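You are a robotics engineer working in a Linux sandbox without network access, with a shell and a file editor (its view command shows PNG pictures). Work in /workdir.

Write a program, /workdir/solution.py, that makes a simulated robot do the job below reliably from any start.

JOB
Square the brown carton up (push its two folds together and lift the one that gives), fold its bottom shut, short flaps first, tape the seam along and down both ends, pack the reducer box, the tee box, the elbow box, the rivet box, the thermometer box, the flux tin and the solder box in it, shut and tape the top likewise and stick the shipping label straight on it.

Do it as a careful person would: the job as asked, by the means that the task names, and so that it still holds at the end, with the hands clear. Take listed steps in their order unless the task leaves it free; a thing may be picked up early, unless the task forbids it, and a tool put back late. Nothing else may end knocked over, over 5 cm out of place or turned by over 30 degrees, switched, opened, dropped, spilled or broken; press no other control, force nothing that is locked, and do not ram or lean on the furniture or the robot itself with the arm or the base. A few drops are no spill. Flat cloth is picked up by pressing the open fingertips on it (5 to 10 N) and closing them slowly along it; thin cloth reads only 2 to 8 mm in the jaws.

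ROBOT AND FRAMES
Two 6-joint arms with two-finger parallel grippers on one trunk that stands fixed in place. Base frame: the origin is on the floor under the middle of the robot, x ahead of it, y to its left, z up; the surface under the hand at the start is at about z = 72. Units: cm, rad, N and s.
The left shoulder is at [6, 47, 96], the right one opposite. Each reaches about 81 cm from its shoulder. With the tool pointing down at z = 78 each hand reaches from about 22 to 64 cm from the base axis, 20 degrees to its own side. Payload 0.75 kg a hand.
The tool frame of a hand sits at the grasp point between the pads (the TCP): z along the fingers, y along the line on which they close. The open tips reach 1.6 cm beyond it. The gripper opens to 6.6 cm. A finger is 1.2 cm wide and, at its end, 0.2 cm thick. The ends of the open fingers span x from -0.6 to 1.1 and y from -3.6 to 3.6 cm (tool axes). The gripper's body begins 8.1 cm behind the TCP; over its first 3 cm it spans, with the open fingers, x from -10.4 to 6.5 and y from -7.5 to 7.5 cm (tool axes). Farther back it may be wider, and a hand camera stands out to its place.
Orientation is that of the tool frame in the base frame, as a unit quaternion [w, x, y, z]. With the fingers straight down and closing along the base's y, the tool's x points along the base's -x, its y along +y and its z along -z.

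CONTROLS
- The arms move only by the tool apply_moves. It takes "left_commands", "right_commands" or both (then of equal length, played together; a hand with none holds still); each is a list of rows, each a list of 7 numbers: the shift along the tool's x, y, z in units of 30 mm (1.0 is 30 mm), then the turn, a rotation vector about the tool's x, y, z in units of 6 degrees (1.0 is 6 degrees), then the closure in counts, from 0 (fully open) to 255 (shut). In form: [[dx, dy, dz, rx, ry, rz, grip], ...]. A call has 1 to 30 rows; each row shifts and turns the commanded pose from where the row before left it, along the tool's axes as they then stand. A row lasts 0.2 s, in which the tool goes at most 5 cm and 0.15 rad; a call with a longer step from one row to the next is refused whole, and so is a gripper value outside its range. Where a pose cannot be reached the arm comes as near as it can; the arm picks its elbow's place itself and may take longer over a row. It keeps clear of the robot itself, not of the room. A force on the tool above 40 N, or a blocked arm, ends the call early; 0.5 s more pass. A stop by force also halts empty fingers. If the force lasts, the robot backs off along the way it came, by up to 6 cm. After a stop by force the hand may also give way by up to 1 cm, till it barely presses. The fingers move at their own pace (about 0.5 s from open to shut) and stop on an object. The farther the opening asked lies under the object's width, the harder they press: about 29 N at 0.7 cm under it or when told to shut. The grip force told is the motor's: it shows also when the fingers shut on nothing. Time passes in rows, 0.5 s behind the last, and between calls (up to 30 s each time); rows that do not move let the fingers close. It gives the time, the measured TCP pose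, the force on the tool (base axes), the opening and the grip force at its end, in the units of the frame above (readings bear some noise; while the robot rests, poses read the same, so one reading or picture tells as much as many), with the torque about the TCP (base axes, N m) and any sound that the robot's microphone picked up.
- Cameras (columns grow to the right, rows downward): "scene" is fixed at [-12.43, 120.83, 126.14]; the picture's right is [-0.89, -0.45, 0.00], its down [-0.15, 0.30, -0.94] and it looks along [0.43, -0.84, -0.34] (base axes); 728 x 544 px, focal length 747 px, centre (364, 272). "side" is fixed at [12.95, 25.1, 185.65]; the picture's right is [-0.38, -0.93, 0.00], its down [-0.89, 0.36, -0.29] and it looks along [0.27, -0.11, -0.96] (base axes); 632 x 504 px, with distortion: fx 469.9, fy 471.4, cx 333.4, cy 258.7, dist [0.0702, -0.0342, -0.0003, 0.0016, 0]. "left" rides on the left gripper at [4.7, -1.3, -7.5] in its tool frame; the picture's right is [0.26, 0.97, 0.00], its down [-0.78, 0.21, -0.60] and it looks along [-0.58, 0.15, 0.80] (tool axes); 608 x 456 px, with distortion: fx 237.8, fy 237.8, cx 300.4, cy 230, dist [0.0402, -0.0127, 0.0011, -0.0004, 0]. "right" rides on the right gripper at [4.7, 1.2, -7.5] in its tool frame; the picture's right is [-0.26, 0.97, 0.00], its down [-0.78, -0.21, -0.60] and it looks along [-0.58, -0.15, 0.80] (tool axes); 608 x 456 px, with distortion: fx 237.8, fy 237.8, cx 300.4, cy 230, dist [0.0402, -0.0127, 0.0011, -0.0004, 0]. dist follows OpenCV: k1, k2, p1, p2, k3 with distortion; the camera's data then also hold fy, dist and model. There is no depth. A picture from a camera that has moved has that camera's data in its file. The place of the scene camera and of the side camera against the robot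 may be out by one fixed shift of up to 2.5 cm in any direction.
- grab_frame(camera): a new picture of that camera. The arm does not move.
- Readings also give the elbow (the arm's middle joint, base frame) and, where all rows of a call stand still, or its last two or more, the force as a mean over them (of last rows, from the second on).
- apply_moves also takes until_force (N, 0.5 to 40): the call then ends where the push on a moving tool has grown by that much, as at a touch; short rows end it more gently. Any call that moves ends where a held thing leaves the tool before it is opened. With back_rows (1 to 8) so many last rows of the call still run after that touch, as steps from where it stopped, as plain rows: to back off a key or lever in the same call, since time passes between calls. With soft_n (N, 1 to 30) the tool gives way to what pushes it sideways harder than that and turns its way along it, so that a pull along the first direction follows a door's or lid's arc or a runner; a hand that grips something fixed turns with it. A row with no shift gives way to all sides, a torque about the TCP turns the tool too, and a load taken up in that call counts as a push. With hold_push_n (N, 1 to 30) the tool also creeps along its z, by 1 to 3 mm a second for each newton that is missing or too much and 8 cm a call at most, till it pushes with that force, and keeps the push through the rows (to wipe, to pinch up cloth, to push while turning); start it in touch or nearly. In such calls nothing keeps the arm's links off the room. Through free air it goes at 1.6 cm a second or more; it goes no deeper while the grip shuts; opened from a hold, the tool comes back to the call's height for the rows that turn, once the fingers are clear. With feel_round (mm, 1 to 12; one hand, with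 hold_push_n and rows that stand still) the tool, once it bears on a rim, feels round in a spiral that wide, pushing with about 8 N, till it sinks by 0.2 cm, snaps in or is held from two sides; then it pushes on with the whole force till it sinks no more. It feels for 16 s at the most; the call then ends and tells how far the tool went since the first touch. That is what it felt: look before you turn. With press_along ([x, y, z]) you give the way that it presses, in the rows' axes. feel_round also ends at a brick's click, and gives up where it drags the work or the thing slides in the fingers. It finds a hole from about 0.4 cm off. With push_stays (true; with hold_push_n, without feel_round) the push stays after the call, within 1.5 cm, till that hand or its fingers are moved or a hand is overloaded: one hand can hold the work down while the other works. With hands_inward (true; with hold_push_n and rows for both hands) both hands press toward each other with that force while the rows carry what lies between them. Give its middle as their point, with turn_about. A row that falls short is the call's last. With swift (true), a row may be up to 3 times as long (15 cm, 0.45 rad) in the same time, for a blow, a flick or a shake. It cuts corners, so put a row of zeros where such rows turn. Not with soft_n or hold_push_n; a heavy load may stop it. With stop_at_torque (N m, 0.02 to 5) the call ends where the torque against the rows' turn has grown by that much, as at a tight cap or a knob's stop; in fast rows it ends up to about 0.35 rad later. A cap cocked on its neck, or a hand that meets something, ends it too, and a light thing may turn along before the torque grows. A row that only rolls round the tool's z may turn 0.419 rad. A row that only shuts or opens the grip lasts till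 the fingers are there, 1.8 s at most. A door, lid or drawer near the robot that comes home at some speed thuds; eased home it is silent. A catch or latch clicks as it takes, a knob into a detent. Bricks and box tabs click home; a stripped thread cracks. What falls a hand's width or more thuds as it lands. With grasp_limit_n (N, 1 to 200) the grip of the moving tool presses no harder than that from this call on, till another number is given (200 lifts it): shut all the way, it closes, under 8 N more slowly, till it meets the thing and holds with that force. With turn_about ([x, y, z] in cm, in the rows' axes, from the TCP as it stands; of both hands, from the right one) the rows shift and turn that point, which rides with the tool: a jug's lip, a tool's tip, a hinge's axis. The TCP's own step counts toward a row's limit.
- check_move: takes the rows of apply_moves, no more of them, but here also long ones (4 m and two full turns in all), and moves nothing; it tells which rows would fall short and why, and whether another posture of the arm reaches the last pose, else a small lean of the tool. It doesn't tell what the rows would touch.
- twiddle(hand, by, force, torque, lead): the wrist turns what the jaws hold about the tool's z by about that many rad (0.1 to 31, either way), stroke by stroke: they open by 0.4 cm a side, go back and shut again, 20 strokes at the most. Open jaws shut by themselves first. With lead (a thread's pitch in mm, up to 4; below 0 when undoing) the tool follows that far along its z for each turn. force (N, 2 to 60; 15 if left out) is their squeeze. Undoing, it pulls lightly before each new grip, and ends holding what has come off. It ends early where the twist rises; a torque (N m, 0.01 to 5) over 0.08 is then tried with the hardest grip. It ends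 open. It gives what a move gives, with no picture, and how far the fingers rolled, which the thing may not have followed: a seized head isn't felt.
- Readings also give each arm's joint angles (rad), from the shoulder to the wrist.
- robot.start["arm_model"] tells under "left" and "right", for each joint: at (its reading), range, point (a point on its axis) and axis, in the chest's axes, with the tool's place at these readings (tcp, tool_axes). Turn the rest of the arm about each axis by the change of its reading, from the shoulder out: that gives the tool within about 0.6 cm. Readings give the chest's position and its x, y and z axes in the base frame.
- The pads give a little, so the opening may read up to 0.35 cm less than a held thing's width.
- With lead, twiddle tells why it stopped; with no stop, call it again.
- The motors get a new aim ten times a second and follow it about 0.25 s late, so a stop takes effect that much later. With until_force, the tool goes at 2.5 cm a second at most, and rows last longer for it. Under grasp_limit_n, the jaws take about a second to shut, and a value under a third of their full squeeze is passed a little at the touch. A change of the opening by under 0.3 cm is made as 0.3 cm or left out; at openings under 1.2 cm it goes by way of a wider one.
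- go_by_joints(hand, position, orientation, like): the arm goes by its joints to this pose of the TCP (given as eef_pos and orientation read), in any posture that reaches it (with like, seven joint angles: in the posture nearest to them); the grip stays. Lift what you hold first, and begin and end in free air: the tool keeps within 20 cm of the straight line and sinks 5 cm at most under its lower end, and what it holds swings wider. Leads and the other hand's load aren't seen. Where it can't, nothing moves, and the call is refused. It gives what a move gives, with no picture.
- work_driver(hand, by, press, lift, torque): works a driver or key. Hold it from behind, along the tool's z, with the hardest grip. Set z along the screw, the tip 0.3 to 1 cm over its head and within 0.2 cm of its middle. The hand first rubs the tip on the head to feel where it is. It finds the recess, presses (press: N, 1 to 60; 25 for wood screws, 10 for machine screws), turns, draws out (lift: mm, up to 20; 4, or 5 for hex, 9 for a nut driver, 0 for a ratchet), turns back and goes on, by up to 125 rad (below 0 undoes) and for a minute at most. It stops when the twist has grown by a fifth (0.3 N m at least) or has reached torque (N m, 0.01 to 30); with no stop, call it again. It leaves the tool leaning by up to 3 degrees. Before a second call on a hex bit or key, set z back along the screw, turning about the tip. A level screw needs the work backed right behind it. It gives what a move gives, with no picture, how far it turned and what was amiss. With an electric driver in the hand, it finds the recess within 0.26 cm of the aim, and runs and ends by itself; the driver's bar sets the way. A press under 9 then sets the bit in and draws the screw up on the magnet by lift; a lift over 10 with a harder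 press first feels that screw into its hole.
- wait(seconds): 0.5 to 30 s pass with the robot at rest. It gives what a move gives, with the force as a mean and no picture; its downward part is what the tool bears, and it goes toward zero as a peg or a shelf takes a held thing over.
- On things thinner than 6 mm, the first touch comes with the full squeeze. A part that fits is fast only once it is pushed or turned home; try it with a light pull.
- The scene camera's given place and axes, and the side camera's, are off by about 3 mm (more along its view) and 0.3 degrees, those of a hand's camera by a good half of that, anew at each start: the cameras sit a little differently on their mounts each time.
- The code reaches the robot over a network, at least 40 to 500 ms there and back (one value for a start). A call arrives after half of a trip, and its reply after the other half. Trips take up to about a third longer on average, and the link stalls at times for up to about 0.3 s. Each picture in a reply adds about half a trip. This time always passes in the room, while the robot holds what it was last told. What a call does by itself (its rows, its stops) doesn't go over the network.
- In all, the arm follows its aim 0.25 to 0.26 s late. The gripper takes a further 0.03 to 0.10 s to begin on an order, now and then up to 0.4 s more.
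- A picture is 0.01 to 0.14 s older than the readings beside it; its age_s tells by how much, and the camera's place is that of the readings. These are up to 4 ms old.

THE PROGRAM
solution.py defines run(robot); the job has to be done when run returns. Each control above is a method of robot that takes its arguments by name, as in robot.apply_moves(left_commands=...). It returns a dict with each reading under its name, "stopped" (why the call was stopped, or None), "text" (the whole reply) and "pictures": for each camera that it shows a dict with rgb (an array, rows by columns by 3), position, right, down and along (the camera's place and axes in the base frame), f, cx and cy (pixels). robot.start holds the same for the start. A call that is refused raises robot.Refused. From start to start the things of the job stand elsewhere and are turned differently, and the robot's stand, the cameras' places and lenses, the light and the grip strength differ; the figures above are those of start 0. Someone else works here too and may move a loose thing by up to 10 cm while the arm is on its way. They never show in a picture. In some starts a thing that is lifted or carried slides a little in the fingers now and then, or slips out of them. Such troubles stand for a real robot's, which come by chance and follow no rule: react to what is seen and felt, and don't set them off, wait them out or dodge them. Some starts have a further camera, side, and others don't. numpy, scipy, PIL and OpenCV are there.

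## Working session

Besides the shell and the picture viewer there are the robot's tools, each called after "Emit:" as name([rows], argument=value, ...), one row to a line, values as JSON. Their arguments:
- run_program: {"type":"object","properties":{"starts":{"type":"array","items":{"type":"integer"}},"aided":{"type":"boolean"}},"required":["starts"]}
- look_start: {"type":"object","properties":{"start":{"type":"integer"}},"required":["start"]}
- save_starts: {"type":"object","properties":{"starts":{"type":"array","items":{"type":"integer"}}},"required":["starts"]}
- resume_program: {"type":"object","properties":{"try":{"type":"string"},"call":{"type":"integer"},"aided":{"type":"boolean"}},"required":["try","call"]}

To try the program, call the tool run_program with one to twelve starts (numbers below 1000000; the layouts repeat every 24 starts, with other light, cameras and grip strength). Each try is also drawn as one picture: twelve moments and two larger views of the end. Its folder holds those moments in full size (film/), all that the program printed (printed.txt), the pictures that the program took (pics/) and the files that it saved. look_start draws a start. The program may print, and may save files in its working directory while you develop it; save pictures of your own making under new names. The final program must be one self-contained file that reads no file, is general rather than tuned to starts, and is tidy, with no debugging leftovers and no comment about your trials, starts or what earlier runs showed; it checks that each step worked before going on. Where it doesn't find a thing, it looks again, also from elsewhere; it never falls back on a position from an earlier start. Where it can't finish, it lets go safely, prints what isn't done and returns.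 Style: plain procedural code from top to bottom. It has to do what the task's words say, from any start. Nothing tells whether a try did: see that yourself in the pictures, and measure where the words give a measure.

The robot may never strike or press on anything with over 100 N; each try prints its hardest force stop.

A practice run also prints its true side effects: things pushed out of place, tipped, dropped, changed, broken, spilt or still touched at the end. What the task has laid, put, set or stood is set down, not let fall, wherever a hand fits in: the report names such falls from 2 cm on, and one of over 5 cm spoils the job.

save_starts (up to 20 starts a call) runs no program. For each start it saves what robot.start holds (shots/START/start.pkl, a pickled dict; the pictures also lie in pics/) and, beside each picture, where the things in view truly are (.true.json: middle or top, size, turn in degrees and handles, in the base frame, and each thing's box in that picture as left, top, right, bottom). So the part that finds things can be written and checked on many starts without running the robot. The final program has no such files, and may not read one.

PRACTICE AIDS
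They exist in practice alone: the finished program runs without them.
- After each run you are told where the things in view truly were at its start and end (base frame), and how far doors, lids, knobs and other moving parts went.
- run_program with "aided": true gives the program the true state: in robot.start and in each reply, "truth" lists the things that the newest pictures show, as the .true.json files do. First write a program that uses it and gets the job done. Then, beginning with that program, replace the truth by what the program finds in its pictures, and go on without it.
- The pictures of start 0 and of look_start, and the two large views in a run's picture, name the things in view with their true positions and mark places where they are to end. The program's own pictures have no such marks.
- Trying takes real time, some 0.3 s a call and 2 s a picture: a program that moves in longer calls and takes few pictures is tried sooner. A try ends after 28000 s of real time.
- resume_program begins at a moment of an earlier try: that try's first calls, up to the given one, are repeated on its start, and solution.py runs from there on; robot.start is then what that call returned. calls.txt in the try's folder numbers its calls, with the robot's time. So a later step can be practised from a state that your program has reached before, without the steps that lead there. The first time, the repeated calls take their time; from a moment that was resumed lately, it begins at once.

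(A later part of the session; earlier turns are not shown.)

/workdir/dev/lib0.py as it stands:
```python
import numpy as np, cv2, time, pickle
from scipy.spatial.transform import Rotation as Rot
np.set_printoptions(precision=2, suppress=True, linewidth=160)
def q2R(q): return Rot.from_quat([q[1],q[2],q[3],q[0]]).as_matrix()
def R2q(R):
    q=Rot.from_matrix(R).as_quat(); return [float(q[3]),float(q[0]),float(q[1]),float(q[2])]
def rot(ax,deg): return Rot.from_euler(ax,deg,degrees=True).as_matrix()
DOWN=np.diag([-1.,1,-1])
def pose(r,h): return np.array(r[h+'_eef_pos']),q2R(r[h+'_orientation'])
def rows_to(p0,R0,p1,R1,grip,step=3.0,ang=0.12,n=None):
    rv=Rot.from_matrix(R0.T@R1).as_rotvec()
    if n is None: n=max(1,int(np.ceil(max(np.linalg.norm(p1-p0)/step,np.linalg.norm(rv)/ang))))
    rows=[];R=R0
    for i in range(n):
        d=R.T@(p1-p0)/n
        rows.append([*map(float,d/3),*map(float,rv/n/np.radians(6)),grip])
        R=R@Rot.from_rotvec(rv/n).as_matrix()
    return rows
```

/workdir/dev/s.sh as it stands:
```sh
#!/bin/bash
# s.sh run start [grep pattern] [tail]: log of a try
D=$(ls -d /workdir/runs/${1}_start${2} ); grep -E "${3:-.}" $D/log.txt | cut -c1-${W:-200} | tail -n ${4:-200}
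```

```bash
cd /workdir; cat dev/e5.py; cat dev/v.py; ls runs/065_start8 runs/065_start8/film runs/065_start8/v; ls runs | head -80 | tr '\n' ' '
```

```text
def cart():
    c=S.T['brown carton']; C=A(*c['centre']); C[2]=72; ex=rot('z',c['yaw'])@A(1,0,0)
    return C,ex,np.cross(Z,ex),c['yaw']
def at(p,R,g=None,f=(0,0,0)): return (tip(p,R),R,g,f)
def edge(p,R,g=None,f=(0,0,0)): return (np.array(p,float)-R@A(-0.6,0,1.6),R,g,f)
def run(robot):
    init(robot,8); snap('side'); obstacles()
    C,ex,ey,yaw=cart()
    RL=hand(-40,10); RR=hand(40,10)
    pl=C-7*ex; pr=C+24*ex
    go('above',joint=True,free=True,left=at(pl+11*Z,RL,255),right=at(pr+11*Z,RR,255))
    go('low',free=True,left=at(pl+2.5*Z,RL),right=at(pr+2.5*Z,RR))
    d=A(-6.5,0,0)
    go('drag',step=1,left=[at(pl+0.3*Z,RL),at(pl+d+0.3*Z,RL),at(pl+d+5*Z,RL)],right=[at(pr+0.6*Z,RR),at(pr+d+0.6*Z,RR),at(pr+d+5*Z,RR)])
    snap('scene'); state(); obstacles(); ck('dragged')
    C,ex,ey,yaw=cart()
    Lf=C-12*ex+0.5*ey; Rf=C+29*ex-1.5*ey
    def HL(t): return hand(yaw,t)
    def HR(t): return hand(yaw+180,t)
    RL=HL(22); RR=HR(8); zl=0.45; zr=0.6
    go('above',joint=True,free=True,left=edge(Lf-0.7*ex+6*Z,RL,255),right=edge(Rf+0.7*ex+8*Z,RR,gcount(2.5)))
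    go('low',free=True,left=edge(Lf-0.7*ex+2*Z,RL),right=edge(Rf+0.7*ex+2*Z,RR)); settle('left','right')
    go('down',step=0.6,left=edge(Lf-0.7*ex+(zl-0.2)*Z,RL),right=edge(Rf+0.7*ex+zr*Z,RR))
    Rf=Rf+0.15*ex
    go('in',step=0.5,left=edge(Lf+zl*Z,RL),right=edge(Rf+zr*Z,RR))
    for th,F in ((2,10),(2,20),(6,22),(12,20),(20,12),(35,6),(50,4),(65,3),(80,3),(90,3)):
        t=np.radians(th); sh=min(7,17*(1-np.cos(t))*0.9)
        RL=HL(np.interp(th,[35,80],[22,44])); RR=HR(np.interp(th,[20,90],[8,45]))
        go(f'th{th}',step=0.6,left=edge(Lf+sh*ex+np.interp(th,[35,80],[zl,1.5])*Z,RL,None,F*ex),right=edge(Rf+(sh-17*(1-np.cos(t)))*ex+(zr-0.6+17*np.sin(t))*Z,RR,None,-F*ex))
        if F!=10: snap('scene'); state()
    ck('square')
    dump()
# v.py cols width run start n1 n2 ... (n or n:x,y,w): montage of the program's own pictures
import sys,glob,cv2,numpy as np
cols,w=int(sys.argv[1]),int(sys.argv[2]); out=[]; a=sys.argv[3:]; D=None
for t in a:
    if '_' in t and ':' not in t: r,s=t.split('_'); D=f'/workdir/runs/{r}_start{s}'; continue
    n,*c=t.split(':')
    f=(sorted(glob.glob(f'{D}/film/*'))[int(n[1:])] if n[0]=='f' else min(glob.glob(f'{D}/v/*.png'),key=lambda f:abs(int(f.split('/')[-1].split('_')[0])-int(n)))); im=cv2.imread(f)
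    if c: x,y,k=map(int,c[0].split(',')); im=im[y:y+k*3//4,x:x+k]
    if f.endswith(('left.png','right.png')): im=im[::-1,::-1]
    im=cv2.resize(im,(w,w*3//4),interpolation=cv2.INTER_CUBIC if w>im.shape[1] else cv2.INTER_AREA); cv2.putText(im,D.split('/')[-1].replace('start','')+' '+f.split('/')[-1][:-4],(3,14),0,0.5,(255,0,255),1); out.append(im)
while len(out)%cols: out.append(out[0]*0)
cv2.imwrite('/tmp/m.png',np.vstack([np.hstack(out[i:i+cols]) for i in range(0,len(out),cols)]))
runs/065_start8:
calls.txt
ck
film
film.png
log.txt
pics
printed.txt
solution.py
v

runs/065_start8/film:
00_0s.png
01_16s.png
02_26s.png
03_54s.png
04_65s.png
05_79s.png
06_92s.png
07_104s.png
08_115s.png
09_140s.png
10_159s.png
11_165s.png

runs/065_start8/v:
002_left.pkl
002_left.png
003_right.pkl
003_right.png
005_left.pkl
005_left.png
006_right.pkl
006_right.png
008_left.pkl
008_left.png
009_right.pkl
009_right.png
011_left.pkl
011_left.png
012_right.pkl
012_right.png
014_left.pkl
014_left.png
015_right.pkl
015_right.png
017_left.pkl
017_left.png
018_right.pkl
018_right.png
019_side.pkl
019_side.png
026_side.pkl
026_side.png
040_side.pkl
040_side.png
050_side.pkl
050_side.png
056_side.pkl
056_side.png
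062_side.pkl
062_side.png
069_side.pkl
069_side.png
073_side.pkl
073_side.png
075_side.pkl
075_side.png
076_side.pkl
076_side.png
077_scene.pkl
077_scene.png
003_start0 004_start0 006_start0 007_start7 008_start11 008_start8 009_start8 010_start1 010_start8 011_start8 012_start8 013_start8 014_start8 015_start8 016_start8 017_start8 018_start8 019_start8 020_start8 021_start8 022_start8 023_start8 024_start8 025_start8 026_start8 027_start8 028_start8 029_start8 030_start8 031_start8 032_start8 033_start8 034_start8 035_start8 036_start8 037_start8 038_start8 039_start8 040_start8 041_start8 042_start8 043_start8 044_start8 045_start8 046_start8 047_start8 048_start8 049_start8 050_start8 051_start8 052_start8 053_start8 054_start8 055_start8 056_start8 057_start8 058_start8 059_start8 060_start8 061_start8 062_start8 063_start8 064_start1 064_start11 064_start14 064_start17 064_start22 064_start3 064_start5 064_start8 065_start16 065_start22 065_start4 065_start8 
```

```bash
cd /workdir; for s in 4 16 22; do echo == $s; W=230 dev/s.sh 065 $s . 400 | sed -n '/CHECKPOINT 1/,/CHECKPOINT 2/p' | grep -v found | head -40; done
```

```text
== 4
CHECKPOINT 1 square the carton up call 16 cpu 8
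squaring [44.8 9.8 -100.1] [6.4 5.4 4.5] best [42 12.8 -90 ] 0.0
[20 37] drag_flat_carton:1151 l p[47.3 25 82.2] d[0.1 0.2 -0.1] a0 F[2 0 2] o0.00
[21 40] drag_flat_carton:1151 r p[41.6 -4.9 83.2] d[-0.3 0.3 0.4] a0 F[-5 -5 1] o0.00
[22 42] drag_flat_carton:1152 l p[47.1 24.8 76.9] d[-0.1 0 0.1] a0 F[1 -0 2] o0.00 r p[41.9 -5.1 77.5] d[-0.1 0.1 0.1] a0 F[1 2 2] o0.00
[23 47] drag_flat_carton:1153 l p[41.9 27.9 80.1] d[0.1 -0.1 -0.2] a0 F[1 -0 -4] o0.00 r p[41.7 -2.5 80.4] d[-0.1 -0.1 -0.4] a1 F[0 1 -4] o0.00
[24 50] place_flat_carton:1164 l p[40 35.2 81.1] d[-0 -0.2 -0.1] a0 F[5 -1 -4] o0.00
[25 53] place_flat_carton:1165 r p[39.7 -9.9 83.3] d[0.2 -0.2 -0.2] a1 F[5 6 -2] o2.51
[26] THINGS carton[-0.1 -0.2 -0.1] order[0.1 -0.2 -0.2] tape[-0.1 0 -0.2] tape[-0.5 0.1 -1.4] label[-0.2 0 -0.6] reducer[-0.1 -0.3 0.2] tee[-0.2 -0.1 -1.2] elbow[-0.1 -0.3 0.4] rivet[-0 -0.2 -0.2] thermometer[-0.1 -0.2 1.8] flux[-
squaring [42.2 12.6 -90.1] [0 0.1 0.1] best [42 12.6 -90 ] 0.0
[27 56] square_up:1176 l p[42.5 35.3 78.6] d[0.2 0.1 0.3] a0 F[-3 2 2] o0.00 r p[41.9 -9.5 81.9] d[0.2 0.2 0.4] a1 F[-6 -5 0] o2.51
[28 58] square_up:1177 l p[42.4 35.3 75.8] d[0.2 0.1 0.2] a0 F[-4 0 3] o0.00 r p[41.5 -9.8 75.9] d[-0.2 -0.1 0.2] a0 F[0 0 2] o2.51
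[29 59] square_up:1178 l p[42.1 35.1 75.5] d[-0.2 -0.1 -0.1] a0 F[2 1 2] o0.00 r p[41.8 -9.6 75.8] d[0.1 0.1 0.1] a0 F[-4 -5 1] o2.51
[30 60] square_up:1178 l p[42.3 35.1 75.6] d[0.1 -0.1 -0 ] a0 F[-4 1 1] o0.00 r p[41.7 -9.7 75.8] d[0 0 0.1] a0 F[-5 -3 1] o2.51
[31 62] square_up:1180 l p[42.4 35.3 73.5] d[0.1 0.1 -0.2] a0 F[-4 0 2] o0.00 r p[41.6 -9.7 73.6] d[-0.1 0.1 -0.1] a0 F[-6 -6 11] o2.42
table felt -0.17 -0.07
[32 63] square_up:1183 l p[42.4 34.6 73.5] d[0.1 0.3 -0 ] a0 F[-6 4 6] o0.00 r p[41.6 -8.9 73.8] d[-0.1 -0 -0.2] a0 F[-4 -4 1] o2.51
[33 66] square_up:1194 l p[42.7 33.9 73.6] d[0.5 -0.4 0.1] a2 F[-4 20 1] o0.00 r p[41.1 -8.2 73.9] d[-0.6 0.7 -0.1] a2 F[-2 -22 1] o2.51
overshoot 1.1
[34 67] square_up:1194 l p[42.8 33.6 73.7] d[0.5 -0.3 0.1] a2 F[-1 20 1] o0.00 r p[40.8 -8 76.4] d[-0.9 0.8 -0.5] a3 F[4 -14 -4] o2.51
overshoot 1.1
[35 69] square_up:1194 l p[42.7 33.1 73.7] d[0.4 -0.3 0.1] a2 F[-4 11 0] o0.00 r p[40.9 -8.1 78.8] d[-0.8 0.6 -0.4] a2 F[2 -7 -2] o2.51
overshoot 0.9
[36 73] square_up:1194 l p[42.5 28.7 73.8] d[0.2 -0.3 0.1] a0 F[-2 4 2] o0.00 r p[41.2 -8.3 85.7] d[-0.5 0.3 -0.5] a1 F[6 3 -2] o2.51
overshoot 0.6
[37 78] square_up:1194 l p[42.1 27.4 74 ] d[-0.2 -0.3 -0.1] a1 F[-0 1 2] o0.00 r p[41.2 0.7 89.5] d[-0.5 0.2 -0.1] a1 F[-4 -6 1] o2.51
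overshoot 0.5
[38 79] square_up:1201 r p[40.8 0.8 87.8] d[-0.4 -0.1 -1.4] a1 F[-2 -4 2] o2.51
[39 82] square_up:1202 l p[42 30.6 83.8] d[-0.2 -0.1 -0.3] a1 F[1 -0 -4] o0.00
[40] SEEN compare_carton:1529 [41.9 13.1 91.3] [0 0 0 0] 0.55 moved [-0.4 -1.5 1.4] err [-0.3 -5 0.3] z 81.15 left wall=38
CHECKPOINT 2 lock it square call 39 cpu 13
== 16
CHECKPOINT 1 square the carton up call 16 cpu 9
squaring [42.5 5.3 -87.3] [6.1 6.6 4.7] best [43 3.8 -94 ] 2.7
[20 34] drag_flat_carton:1151 l p[42 20.6 82.4] d[0.5 0.1 0.2] a0 F[0 -0 3] o0.00
[21 37] drag_flat_carton:1151 r p[42.8 -9.6 83.3] d[-0.1 0.3 0.4] a1 F[-5 -7 1] o0.00
[22 38] drag_flat_carton:1152 l p[41.5 20.6 76.9] d[-0 0.1 0.1] a0 F[0 -0 2] o0.00 r p[42.7 -9.8 77.6] d[-0.3 -0 0.2] a0 F[0 2 3] o0.00
[23 43] drag_flat_carton:1153 l p[43.9 19.1 79.9] d[0 0.1 -0.3] a0 F[0 0 -5] o0.00 r p[41.7 -11.3 80.4] d[-0.1 0 -0.5] a1 F[0 0 -3] o0.00
[24 46] place_flat_carton:1164 l p[42.4 26.5 81 ] d[-0.2 -0.1 -0.2] a0 F[6 -2 -3] o0.00
[25 48] place_flat_carton:1165 r p[38.9 -18.3 83.1] d[-0.1 0.1 -0.5] a1 F[5 5 -3] o2.50
[26] THINGS carton[-0.1 -0.1 -0.3] order[0.2 -0.1 0.1] tape[-0.4 -0.1 -0.6] tape[-0.5 0.1 -0.2] label[-0.5 0 -0.6] reducer[-0 -0.2 0 ] tee[-0.1 -0.2 0.2] elbow[0.1 -0.2 0.6] rivet[0.1 -0.1 0.8] thermometer[0.2 -0.1 0.4] flux[0.1 0
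squaring [43.3 3.8 -94.3] [2.6 2.8 2.9] best [43.3 3.8 -94.3] 2.64
[27 51] square_up:1176 l p[45 26 78.7] d[0 -0.3 0.4] a1 F[-5 1 2] o0.00 r p[41.2 -18.6 81.9] d[0.1 -0.1 0.4] a1 F[-4 -3 1] o2.50
[28 52] square_up:1177 l p[45.2 26.2 75.8] d[0.2 -0.1 0.1] a0 F[-3 1 3] o0.00 r p[41.3 -18.7 75.6] d[0.1 -0.2 -0.1] a0 F[1 -0 2] o2.50
[29 54] square_up:1178 l p[45.1 26.3 75.6] d[0.1 0 -0.1] a0 F[2 -0 2] o0.00 r p[41.2 -18.5 75.7] d[0 0 -0] a0 F[-4 -3 2] o2.50
CLEAR square_up:1180 right tape board -0.5
CLEAR square_up:1180 right tape gun 0.3
[30 55] square_up:1180 l p[44.9 26.5 73.7] d[-0.1 0.2 -0 ] a0 F[-10 4 12] o0.00 r p[41.4 -18.1 74.7] d[0.2 0.4 1.1] a1 F[-10 -9 25] o2.64
table felt -0.03 1.08
CLEAR square_up:1183 right tape board -0.4
CLEAR square_up:1183 right tape gun 0.3
[31 57] square_up:1183 l p[44.8 26.5 73.7] d[-0.1 1.1 -0 ] a2 F[-13 9 13] o0.00 r p[41.2 -17.4 75.1] d[-0.1 0.1 -0.1] a0 F[-2 -1 -3] o2.50
[32 59] square_up:1194 l p[43.8 22.6 73.9] d[-1.1 -2.8 0.2] a2 F[-1 10 2] o0.00 r p[38.8 -12.9 75.8] d[-2.5 4.7 0.7] a4 F[1 1 -4] o2.50
overshoot 7.4
TROUBLE square the carton up a finger has slipped off the carton's fold
[34] truth (array([42.8, 1.3, 72.8]), 87.0) left wall=2
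== 22
CHECKPOINT 1 square the carton up call 16 cpu 9
squaring [43.5 -2 -126.4] [0.8 0.8 0.9] best [43 -4.5 -98 ] 0.18
[20 32] drag_flat_carton:1151 l p[52 10.5 82.3] d[-0.2 0.3 0.1] a1 F[-8 5 0] o0.00
[21 35] drag_flat_carton:1151 r p[34.2 -14.2 83.1] d[-0.2 0.1 0.2] a1 F[-0 1 3] o0.00
[22 36] drag_flat_carton:1152 l p[52.4 10.5 76.5] d[0.2 0.3 -0.2] a1 F[-2 0 2] o0.00 r p[34.5 -14.3 77.6] d[0.1 -0 0.2] a1 F[1 1 3] o0.00
[23 42] drag_flat_carton:1153 l p[45.2 10.5 79.8] d[0.3 0 -0.5] a1 F[1 -1 -3] o0.00 r p[40.7 -19.6 80.6] d[0 -0 -0.3] a1 F[1 0 -4] o0.00
[24 44] place_flat_carton:1164 l p[46.3 18.1 80.9] d[0.1 0.2 -0.4] a1 F[7 -3 -3] o0.00
[25 46] place_flat_carton:1165 r p[39.4 -26.6 83.4] d[0 0.1 -0.1] a1 F[6 3 -3] o2.50
[26] THINGS carton[0.5 -0.3 -0.5] order[0.7 -0.3 0.1] tape[0.3 -0.2 0 ] tape[0.2 -0.1 0 ] label[0.3 -0.1 -0.8] reducer[0.9 -0.5 0.2] tee[0.8 -0.6 0 ] elbow[0.9 -0.6 -0.4] rivet[0.9 -0.6 -0.2] thermometer[0.8 -0.5 1.2] flux[0.7 -0.
squaring [43 -4.2 -100.5] [0.2 0.3 0.4] best [42 -2.7 -98 ] 0.16
[27 49] square_up:1176 l p[47.4 17.9 78.6] d[0.3 -0 0.3] a1 F[-5 2 2] o0.00 r p[38.4 -25.9 81.8] d[0 0.2 0.3] a1 F[1 1 2] o2.50
[28 50] square_up:1177 l p[47.4 18 76 ] d[0.3 0 0.3] a0 F[-5 2 3] o0.00 r p[38.2 -25.9 75.8] d[-0.2 0.2 0.1] a0 F[1 1 2] o2.50
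[29 51] square_up:1178 l p[47.1 18.1 75.6] d[0 0.1 -0.1] a0 F[0 -1 1] o0.00 r p[38.4 -26 75.7] d[-0.1 0.1 -0 ] a1 F[-5 -2 2] o2.50
[30 52] square_up:1180 l p[47.1 18.2 73.7] d[0 0.3 0 ] a1 F[-10 6 11] o0.00 r p[38.6 -26 73.7] d[0.2 0.1 -0 ] a1 F[-4 -2 9] o2.53
table felt 0.0 -0.01
[31 54] square_up:1183 l p[47.3 18.1 73.7] d[0.3 1 0 ] a1 F[-14 11 14] o0.00 r p[38.6 -25.2 74 ] d[0 0 -0.1] a0 F[-3 -2 0] o2.50
[32 56] square_up:1194 l p[47 16.5 73.7] d[0 -0.6 0 ] a2 F[-2 23 2] o0.00 r p[38.4 -24.7 74.1] d[-0.2 0.5 0 ] a1 F[-6 -21 0] o2.50
overshoot 1.1
[33 57] square_up:1194 l p[47 16.4 73.7] d[0.2 -0.4 0 ] a3 F[-1 0 -0] o0.00 r p[38.2 -24.7 74.9] d[-0.4 0.5 -2.1] a2 F[-2 -2 3] o2.50 STOP row 4 (left hand): the arm was blocked (hand on something outside); the commanded pose is n
TROUBLE square the carton up stopped in row 4 (left hand): the arm was blocked (hand on something outside); the commanded pose is now the measured one
[35] truth (array([42.8, -4.3, 72.7]), 79.0) left wall=2
```

```bash
cd /workdir; python3 dev/v.py 3 560 065_8 f4 f5 40 065_4 f4 f5 40 065_22 f10 f11 35; ls runs/065_start4/film runs/065_start22/film
```

```text
runs/065_start22/film:
00_0s.png
01_5s.png
02_12s.png
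03_12s.png
04_19s.png
05_32s.png
06_42s.png
07_49s.png
08_56s.png
09_56s.png
10_57s.png
11_57s.png

runs/065_start4/film:
00_0s.png
01_15s.png
02_47s.png
03_59s.png
04_79s.png
05_90s.png
06_106s.png
07_120s.png
08_146s.png
09_165s.png
10_201s.png
11_204s.png
```

View /tmp/m.png

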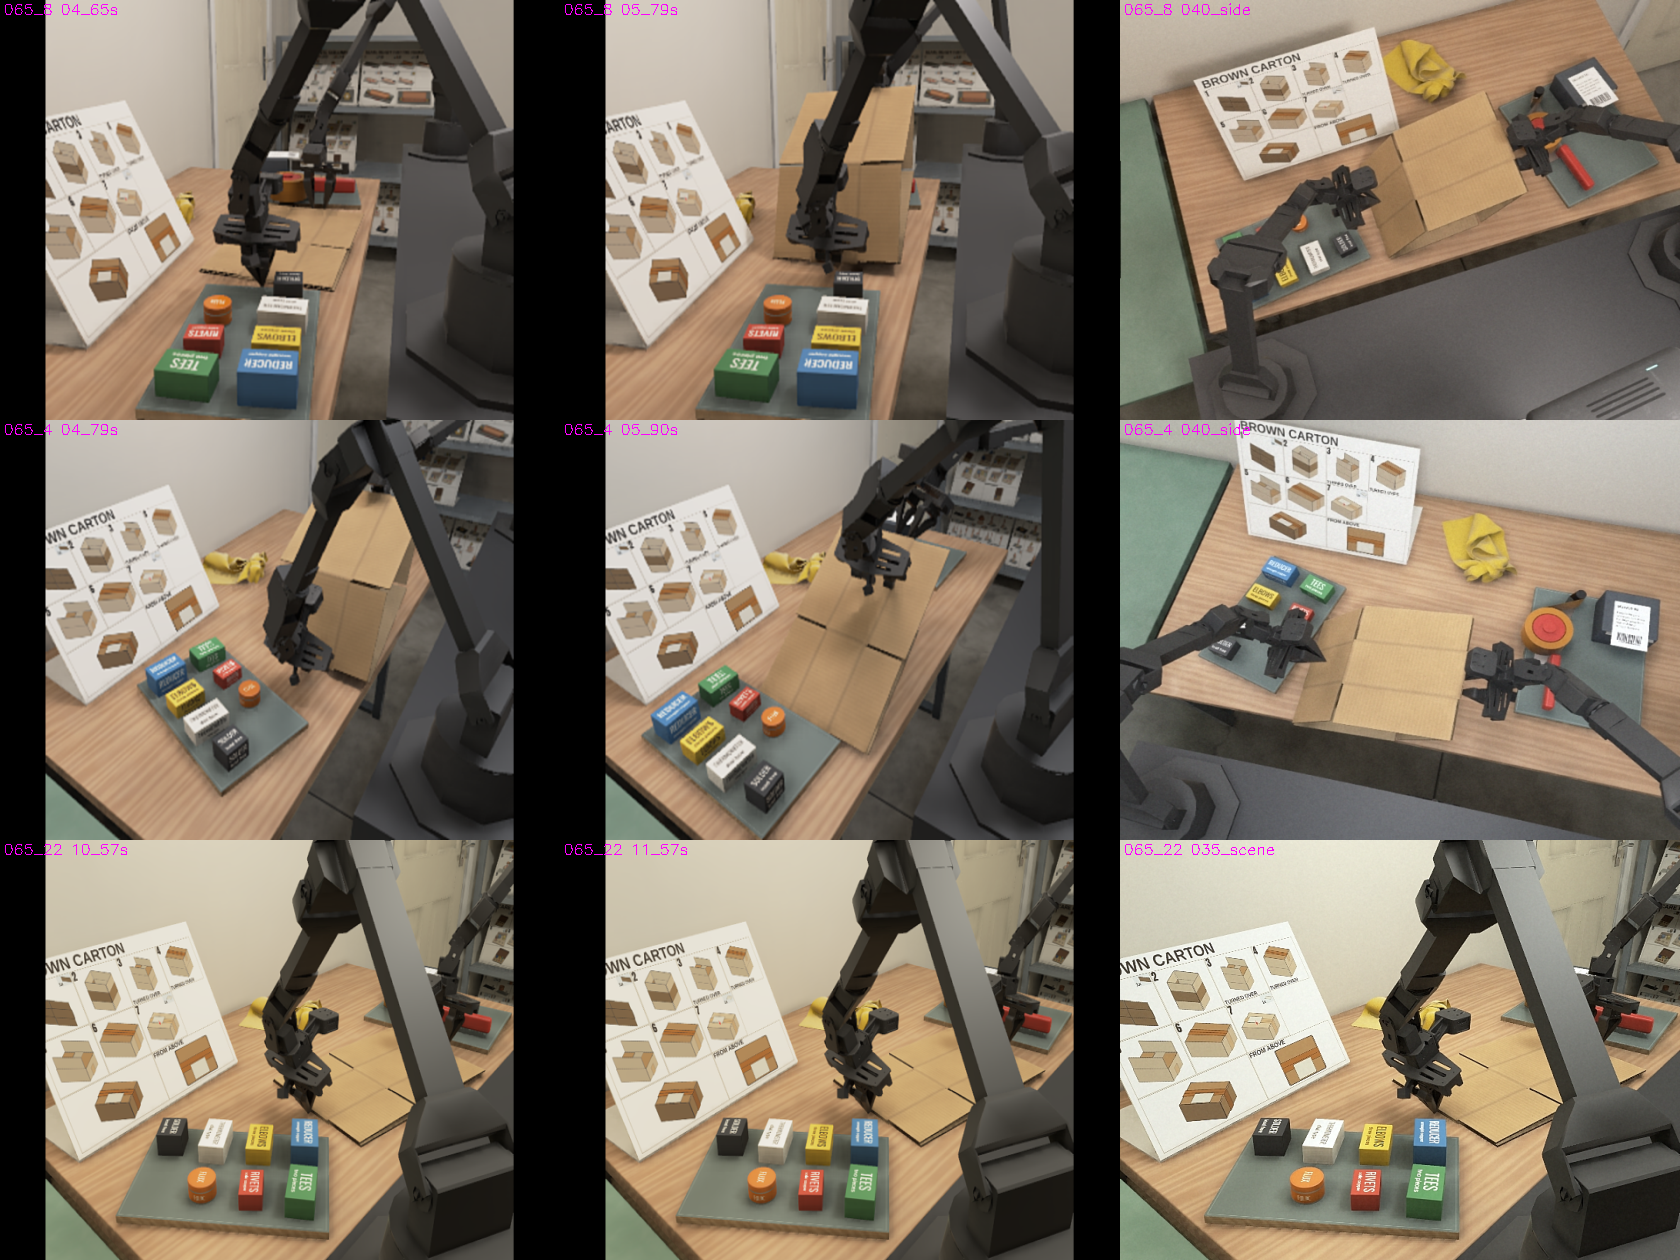

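```bash
cd /workdir; cat dev/e6.py; echo ------; cat dev/e7.py | head -40; echo -----; cat dev/e10.py; tail -30 runs/015_start8/printed.txt | cut -c1-250; ls runs/015_start8 runs/017_start8 runs/024_start8
```

```text
def run(robot):
    resume(robot,'015_start8','square')
    C,ex,ey,yaw=cart()
    p,R=meas('right')
    go('press',step=1,right=(p-0.3*ex-0.3*Z,R,None,-8*Z-2*ex)); snap('scene'); state()
    p,R=S.cmd['left']
    go('leave',step=1,left=[(p-1*ex+0.5*Z,),(p-2*ex+10*Z,)]); snap('scene'); state()
    ck('pressed')
    C,ex,ey,yaw=cart()
    H=C-12.35*ex-4.7*ey+11*Z
    def P(a,r): a=np.radians(a); return H+r*(-ey*np.cos(a)+ex*np.sin(a))
    go('above',joint=True,left=at(P(-15,6.5),hand(yaw+10,72)))
    for a,back in ((30,0),(60,0),(90,0),(110,0),(130,0)):
        go(f'fold{a}',step=1,left=[at(P(b,6),hand(yaw+10+b*0.3,72)) for b in range(0,a+1,10)]); snap('scene'); state()
        go('back',step=1,left=[at(P(b,6),hand(yaw+10+b*0.3,72)) for b in range(a-10,-1,-10)]); snap('scene'); state()
    ck('folded')
    p,R=meas('right')
    go('release',step=1,right=(p+3*ex+3*Z,R)); snap('scene','side'); state()
    dump()
------
def gun():
    t=S.T['red tape gun']; return A(*t['centre']),rot('z',t['yaw'])
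def gstate():
    t=S.T['red tape gun']; p,R=meas('right'); note('   gun',{k:v for k,v in t.items() if k in('centre','yaw','tilt','handles','foot_top_z')},'in hand',(R.T@(A(*t['centre'])-p)).round(1),(R.T@(A(*t['handles'][0])-p)).round(1),[k for k in S.fresh if 'tape' in k])
def run(robot):
    init(robot,8); go('above',joint=True,free=True,right=(A(42,-35,95),hand(10,10),0)); snap('right')
    G,U=gun()
    go('above',joint=True,free=True,right=(G+U@GRIPAT+10*Z,U@DOWN,gcount(5.5)),left=at(A(44,10,80),hand(-45,20),255))
    go('low',free=True,right=(G+U@GRIPAT+6*Z,U@DOWN)); snap('right'); G,U=gun()
    go('low',free=True,right=(G+U@GRIPAT+5*Z,U@DOWN)); settle('right'); snap('right'); G,U=gun()
    go('down',step=1.5,right=(G+U@GRIPAT,U@DOWN),left=at(A(44,10,72.9),hand(-45,20),255,-10*Z))
    go('shut',hold=3,right=(None,None,255)); snap('right'); gstate()
    go('lift',step=1,right=(G+U@GRIPAT+12*Z,U@DOWN)); snap('right'); gstate()
    ck('lifted')
    az=120; X=rot('z',az)@A(1,0,0); P0=A(52,-19,73.3+1.15)
    path=[gunhand(P0+12*Z,az,60),gunhand(P0,az,60),gunhand(P0+16*X,az,60)]
    b=branches('right',path); note(b[0][0],b[0][1][0],b[1][0])
    go('up',right=(A(36,-36,106),U@DOWN))
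    go('turn',joint={'right':b[0][1][0]},right=path[0]); snap('right','scene'); gstate()
    go('low',free=True,right=gunhand(P0+2*Z,az,60)); snap('right'); gstate()
    ck('over')
    go('touch',step=0.5,right=gunhand(P0,az,60)+(None,-5*Z)); snap('right'); gstate()
    for d in (4,10,16):
        go('draw',step=0.7,right=gunhand(P0+d*X,az,60)+(None,-5*Z)); snap('right'); gstate()
    ck('drawn')
    snap('side')
    for h,b in ((3,60),(6,60),(6,100)):
        go('rise',step=0.7,right=gunhand(P0+16*X+h*Z,az,b)); snap('right'); gstate()
    snap('side','scene')
-----
def run(robot):
    again(robot,8,41)
    C,ex,ey,yaw=cart()
    p,R=S.cmd['right']; RR=hand(yaw+150,20)
    go('off',step=1.5,right=[(p+1*ex+3*Z,R),at(C+2*ex+21*Z,RR,gcount(4))]); snap('scene'); state()
    C,ex,ey,yaw=cart(); w=np.radians(S.T['left wall']['now']); sh=17*np.cos(w)
    go('press',step=0.6,right=[at(C+sh*ex+(0.75+17*np.sin(w))*Z,RR),at(C+sh*ex+(0.75+17*np.sin(w))*Z,RR,None,-4*Z),at(C+17.8*Z,RR,None,-10*Z-3*ex)]); snap('scene'); state()
    ck('pinned')
    C,ex,ey,yaw=cart()
    H=C-12.35*ex-4.7*ey+10*Z
    def P(a,r): a=np.radians(a); return H+r*(-ey*np.cos(a)+ex*np.sin(a))
    def L(b): return at(P(b,6),hand(yaw+10+b*0.55,75))
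    go('to',step=1,left=L(50))
    for a in (80,100,125):
        go(f'fold{a}',step=1,left=[L(b) for b in range(50,a+1,10)]+[L(a)]); snap('scene'); state()
        go('back',step=1,left=[L(b) for b in range(a-10,19,-10)]); snap('scene'); state()
    ck('folded')
    robot.wait(seconds=20); S.n+=1; snap('scene'); state()
    go('out',step=1.5,left=[at(P(30,11),hand(yaw+60,75)),at(C-6*ex-12*ey+10*Z,hand(yaw+60,75)),at(C+9*ex-10.7*ey+10*Z,hand(yaw+60,75))]); snap('scene'); state()
    go('outward',step=1,left=at(C+15.5*ex-9.7*ey+10*Z,hand(yaw+60,75))); snap('scene'); state()
    go('back',step=1,left=at(C+9*ex-10.7*ey+10*Z,hand(yaw+60,75))); snap('scene'); state()
    p,R=meas('right')
    go('release',step=1,right=(p+3*Z,R)); snap('scene'); state()
runs/015_start8:
calls.txt
ck_dragged.pkl
ck_square.pkl
film
film.png
keep.pkl
log.txt
pics
printed.txt
rec.pkl
solution.py

runs/017_start8:
calls.txt
ck_folded.pkl
ck_pressed.pkl
film
film.png
keep.pkl
log.txt
pics
printed.txt
rec.pkl
solution.py

runs/024_start8:
calls.txt
ck_folded.pkl
ck_pinned.pkl
film
film.png
log.txt
pics
printed.txt
solution.py
```

```bash
cd /workdir; tail -22 runs/015_start8/log.txt | cut -c1-250; echo; head -12 runs/017_start8/log.txt | cut -c1-250; echo;  head -16 runs/024_start8/log.txt | cut -c1-250; grep -n "def go" -A45 dev/lib0.py | head -80
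```

```text
   CLEAR left 0.0 solder box row 0
[15 24] th6 l p[40.8 15.8 74. ] d[0.4 -0.3 0.3] a2 F[-0. 22. 4.] o0.0 q[0.6 0.7 1.8 0.6 0.6 -1.5] r p[38.2 -26.1 75.2] d[-0.2 0.8 -0.1] a2 F[4. -16. -6.] o2.5 q[0.5 0.5 2. 0.2 0.6 -1.3]
   truth  brown carton:[40.0, 3.2, 72.2] y-91.0 t0 [24.0, 10.1, 0.4] left wall=5 red tape gun:[45.2, -35.0, 76.1] y10.0 t0 [30.7, 12.5, 5.8] back wall=175 left t=0 left b=0 back b=0
   CLEAR left 0.1 solder box row 0
[17 26] th12 l p[40.7 15.7 74. ] d[0.3 -0.1 0.2] a1 F[-3. 21. 7.] o0.0 q[0.6 0.7 1.8 0.6 0.6 -1.5] r p[37.9 -26.1 76.9] d[-0.5 0.8 -0.1] a2 F[1. -14. -5.] o2.5 q[0.5 0.5 2. 0.2 0.6 -1.2]
   truth  brown carton:[39.8, 3.0, 72.2] y-91.0 t0 [24.0, 10.1, 0.4] left wall=10 right b=-0 left t=0 back wall=170 red tape gun:[45.2, -35.0, 76.1] y10.0 t0 [30.7, 12.5, 5.8] left b=0
[19 29] th20 l p[40.7 15. 73.9] d[0.3 -0.2 0.2] a1 F[-4. 14. 5.] o0.0 q[0.6 0.7 1.8 0.6 0.6 -1.5] r p[38.1 -26.1 79.2] d[-0.3 0.7 -0.1] a1 F[-0. -9. -4.] o2.5 q[0.5 0.4 2. 0.2 0.7 -1.2]
   truth  brown carton:[39.9, 2.4, 72.2] y-91.0 t0 [24.0, 10.1, 0.4] left wall=18 right b=-0 left t=0 back wall=162 left b=0 red tape gun:[45.2, -35.0, 76.1] y10.0 t0 [30.7, 12.5, 5.8]
[21 32] th35 l p[40.7 13.2 74. ] d[0.3 -0.1 0.3] a0 F[-5. 9. 6.] o0.0 q[0.7 0.7 1.7 0.5 0.6 -1.5] r p[38.1 -26.6 82.9] d[-0.3 0.3 -0.2] a1 F[4. -2. -3.] o2.5 q[0.4 0.3 2.1 0.3 0.8 -1.4]
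   truth  brown carton:[39.9, 0.6, 72.5] y-91.0 t1 [24.0, 10.1, 0.4] left wall=29 left t=0 right b=-0 left b=0 back wall=151 red tape gun:[45.2, -35.0, 76.1] y10.0 t0 [30.7, 12.5, 5.8]
   CLEAR left 0.2 solder box row 4
[23 34] th50 l p[40.9 10.9 74. ] d[0.5 0.1 0.1] a1 F[-4. 8. 8.] o0.0 q[0.7 0.7 1.7 0.8 0.6 -1.7] r p[38.1 -26.6 86. ] d[-0.3 0.1 -0.2] a1 F[4. -1. -2.] o2.5 q[0.4 0.2 2.1 0.5 0.8 -1.6]
   truth  brown carton:[40.1, -1.9, 72.5] y-91.0 t1 [24.0, 10.1, 0.4] left wall=44 left t=0 left b=0 right b=-0 back wall=136 back b=0
[25 37] th65 l p[40.8 9.7 74.1] d[0.4 0.2 -0. ] a0 F[1. 3. 4.] o0.0 q[0.7 0.8 1.7 1.1 0.6 -2. ] r p[38.4 -24.6 88.4] d[-0. 0.1 -0. ] a1 F[-0. -2. -3.] o2.5 q[0.4 0.2 2.1 0.7 0.9 -1.7]
   truth  brown carton:[40.0, -3.4, 72.5] y-91.0 t1 [24.0, 10.1, 0.4] left wall=61 right wall=61 left t=0 left b=0 right b=-0 back wall=119
   CLEAR left 0.2 solder box row 3
[27 40] th80 l p[40.7 9.7 74.1] d[0.3 0.2 -0.1] a0 F[1. 1. 1.] o0.0 q[0.6 0.8 1.8 1.4 0.6 -2.3] r p[38.6 -20.5 90. ] d[0.2 0.1 0.4] a1 F[-4. -5. 5.] o2.5 q[0.4 0.2 2. 0.9 0.9 -1.8]
   truth  brown carton:[39.9, -3.4, 72.5] y-90.0 t1 [24.0, 10.1, 0.4] left wall=78 right wall=78 left t=0 left b=0 right b=-0 back wall=102
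   CLEAR left 0.2 solder box row 2
[29 43] th90 l p[40.7 9.8 74. ] d[0.3 0.3 -0.2] a1 F[1. 2. 3.] o0.0 q[0.6 0.8 1.8 1.4 0.6 -2.3] r p[38.6 -17.5 90.3] d[0.2 0.2 0.6] a1 F[-4. -4. 7.] o2.5 q[0.5 0.2 2. 1. 0.8 -1.9]
   truth  brown carton:[39.9, -3.4, 72.5] y-90.0 t2 [24.0, 10.1, 0.4] left wall=89 right wall=89 left t=0 left b=0 right b=-0 back wall=91
CHECKPOINT square call 30

[31 45] press r p[38.6 -17. 90.5] d[0.1 0.1 0.4] a1 F[-4. -4. 13.] o2.5 q[0.5 0.3 2. 1. 0.8 -1.9]
   truth  brown carton:[39.9, -3.4, 72.5] y-90.0 t2 [24.0, 10.1, 0.4] left wall=90 right wall=90 left t=0 left b=0 right b=-0 back wall=90 right t=0
   CLEAR left 0.2 solder box row 2
[33 49] leave l p[40.2 11.6 83.7] d[-0.2 0.1 -0.5] a1 F[5. -4. -4.] o0.0 q[0.6 0.5 1.9 1.1 0.7 -2. ]
   truth  brown carton:[39.9, -3.4, 72.2] y-90.0 t0 [24.0, 10.1, 0.4] left wall=89 left b=0 right wall=89 left t=0 right b=-0 back wall=91 right t=0
CHECKPOINT pressed call 34
[35 55] above l p[29. 12.3 83.4] d[0.4 0.2 -0.1] a1 F[1. -1. 2.] o0.0 q[0.7 0.5 2.4 -0.8 -1.1 0.1]
[36 58] fold30 l p[29.7 7.6 83. ] d[0.2 0.2 -0.5] a1 F[-4. 8. 3.] o0.0 q[0.9 0.6 2.3 -0.5 -1. 0. ]
   truth  brown carton:[39.9, -3.4, 72.2] y-90.0 t0 [24.0, 10.1, 0.4] left b=26 right wall=89 left wall=89 right b=-0 back b=0 back wall=91 right t=0
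[38 60] back l p[29. 10.6 82.9] d[0.1 0.2 -0.6] a1 F[2. -2. -6.] o0.0 q[0.8 0.5 2.4 -0.8 -1.1 0.1]
   truth  brown carton:[40.0, -3.4, 72.2] y-90.0 t0 [24.0, 10.1, 0.4] left b=10 right wall=89 left wall=89 right b=-0 back wall=91 right t=0 back b=0
[40 64] fold60 l p[31.5 5.4 82.9] d[0. 0.3 -0.6] a1 F[-4. 7. 4.] o0.0 q[1. 0.6 2.3 -0.2 -0.9 -0. ]

[43 69] off r p[39.4 -5.9 93.3] d[-0.7 -0.1 -1.2] a2 F[-5. -6. -0.] o4.0 q[0.9 0.4 1.4 -0. 1. -0.2]
   truth  brown carton:[41.2, -3.8, 72.4] y-93.0 t2 [24.0, 10.1, 0.4] left b=31 back wall=101 back b=0 left wall=79 back t=0 front b=-4 right wall=79
[45 73] press r p[40.5 -3.8 91.4] d[-0.4 0.5 0.1] a1 F[-3. -7. 18.] o4.0 q[0.9 0.5 1.4 -0. 0.9 -0.2]
   truth  brown carton:[42.5, -4.0, 72.2] y-89.0 t0 [24.0, 10.1, 0.4] back wall=90 left b=38 back b=0 left wall=90 back t=0 front b=0 right wall=90
CHECKPOINT pinned call 46
[47 75] to l p[32.8 4.4 82.7] d[-0. -0.4 0.3] a0 F[-4. 6. 6.] o0.0 q[1.1 0.7 2.2 0.1 -1. -0.1]
[48 78] fold80 l p[35.2 2.7 82.6] d[-0.2 -0.5 0.2] a0 F[-4. 5. 5.] o0.0 q[1.2 0.7 2. 0.6 -1. -0.3]
   truth  brown carton:[42.5, -4.0, 72.2] y-89.0 t0 [24.0, 10.1, 0.4] left b=78 back wall=90 back b=0 left wall=90 back t=0 front b=0 right wall=90
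[50 82] back l p[31.6 7.3 82.1] d[0.2 -0.2 -0.3] a1 F[3. -4. -5.] o0.0 q[0.9 0.6 2.3 -0.4 -1.1 0. ]
   truth  brown carton:[42.5, -4.0, 72.2] y-89.0 t0 [24.0, 10.1, 0.4] back wall=90 left b=40 back b=0 left wall=90 back t=0 front b=0 right wall=90
[52 86] fold100 l p[36.9 2.3 82.5] d[-0.4 -0.7 0.1] a1 F[-4. 5. 4.] o0.0 q[1.2 0.8 1.9 0.9 -1. -0.5]
   truth  brown carton:[42.5, -4.0, 72.2] y-89.0 t0 [24.0, 10.1, 0.4] left b=95 back wall=90 back b=-0 left wall=90 back t=0 front b=0 left t=0
[54 90] back l p[31.6 7.3 82.3] d[0.2 -0.2 -0.1] a0 F[3. -3. -5.] o0.0 q[0.9 0.6 2.3 -0.4 -1.1 0. ]
   truth  brown carton:[42.5, -4.0, 72.2] y-89.0 t0 [24.0, 10.1, 0.4] back wall=90 left b=49 back b=-0 left wall=90 back t=0 front b=0 right wall=90
[56 94] fold125 l p[38.2 2.2 82.4] d[-1.4 -1.5 -0. ] a2 F[-8. 5. 2.] o0.0 q[1.3 0.8 1.7 1.2 -1. -0.6]
   truth  brown carton:[42.6, -4.0, 72.2] y-89.0 t0 [24.0, 10.1, 0.4] left b=107 back wall=90 back b=-3 left wall=90 back t=0 front b=0
```

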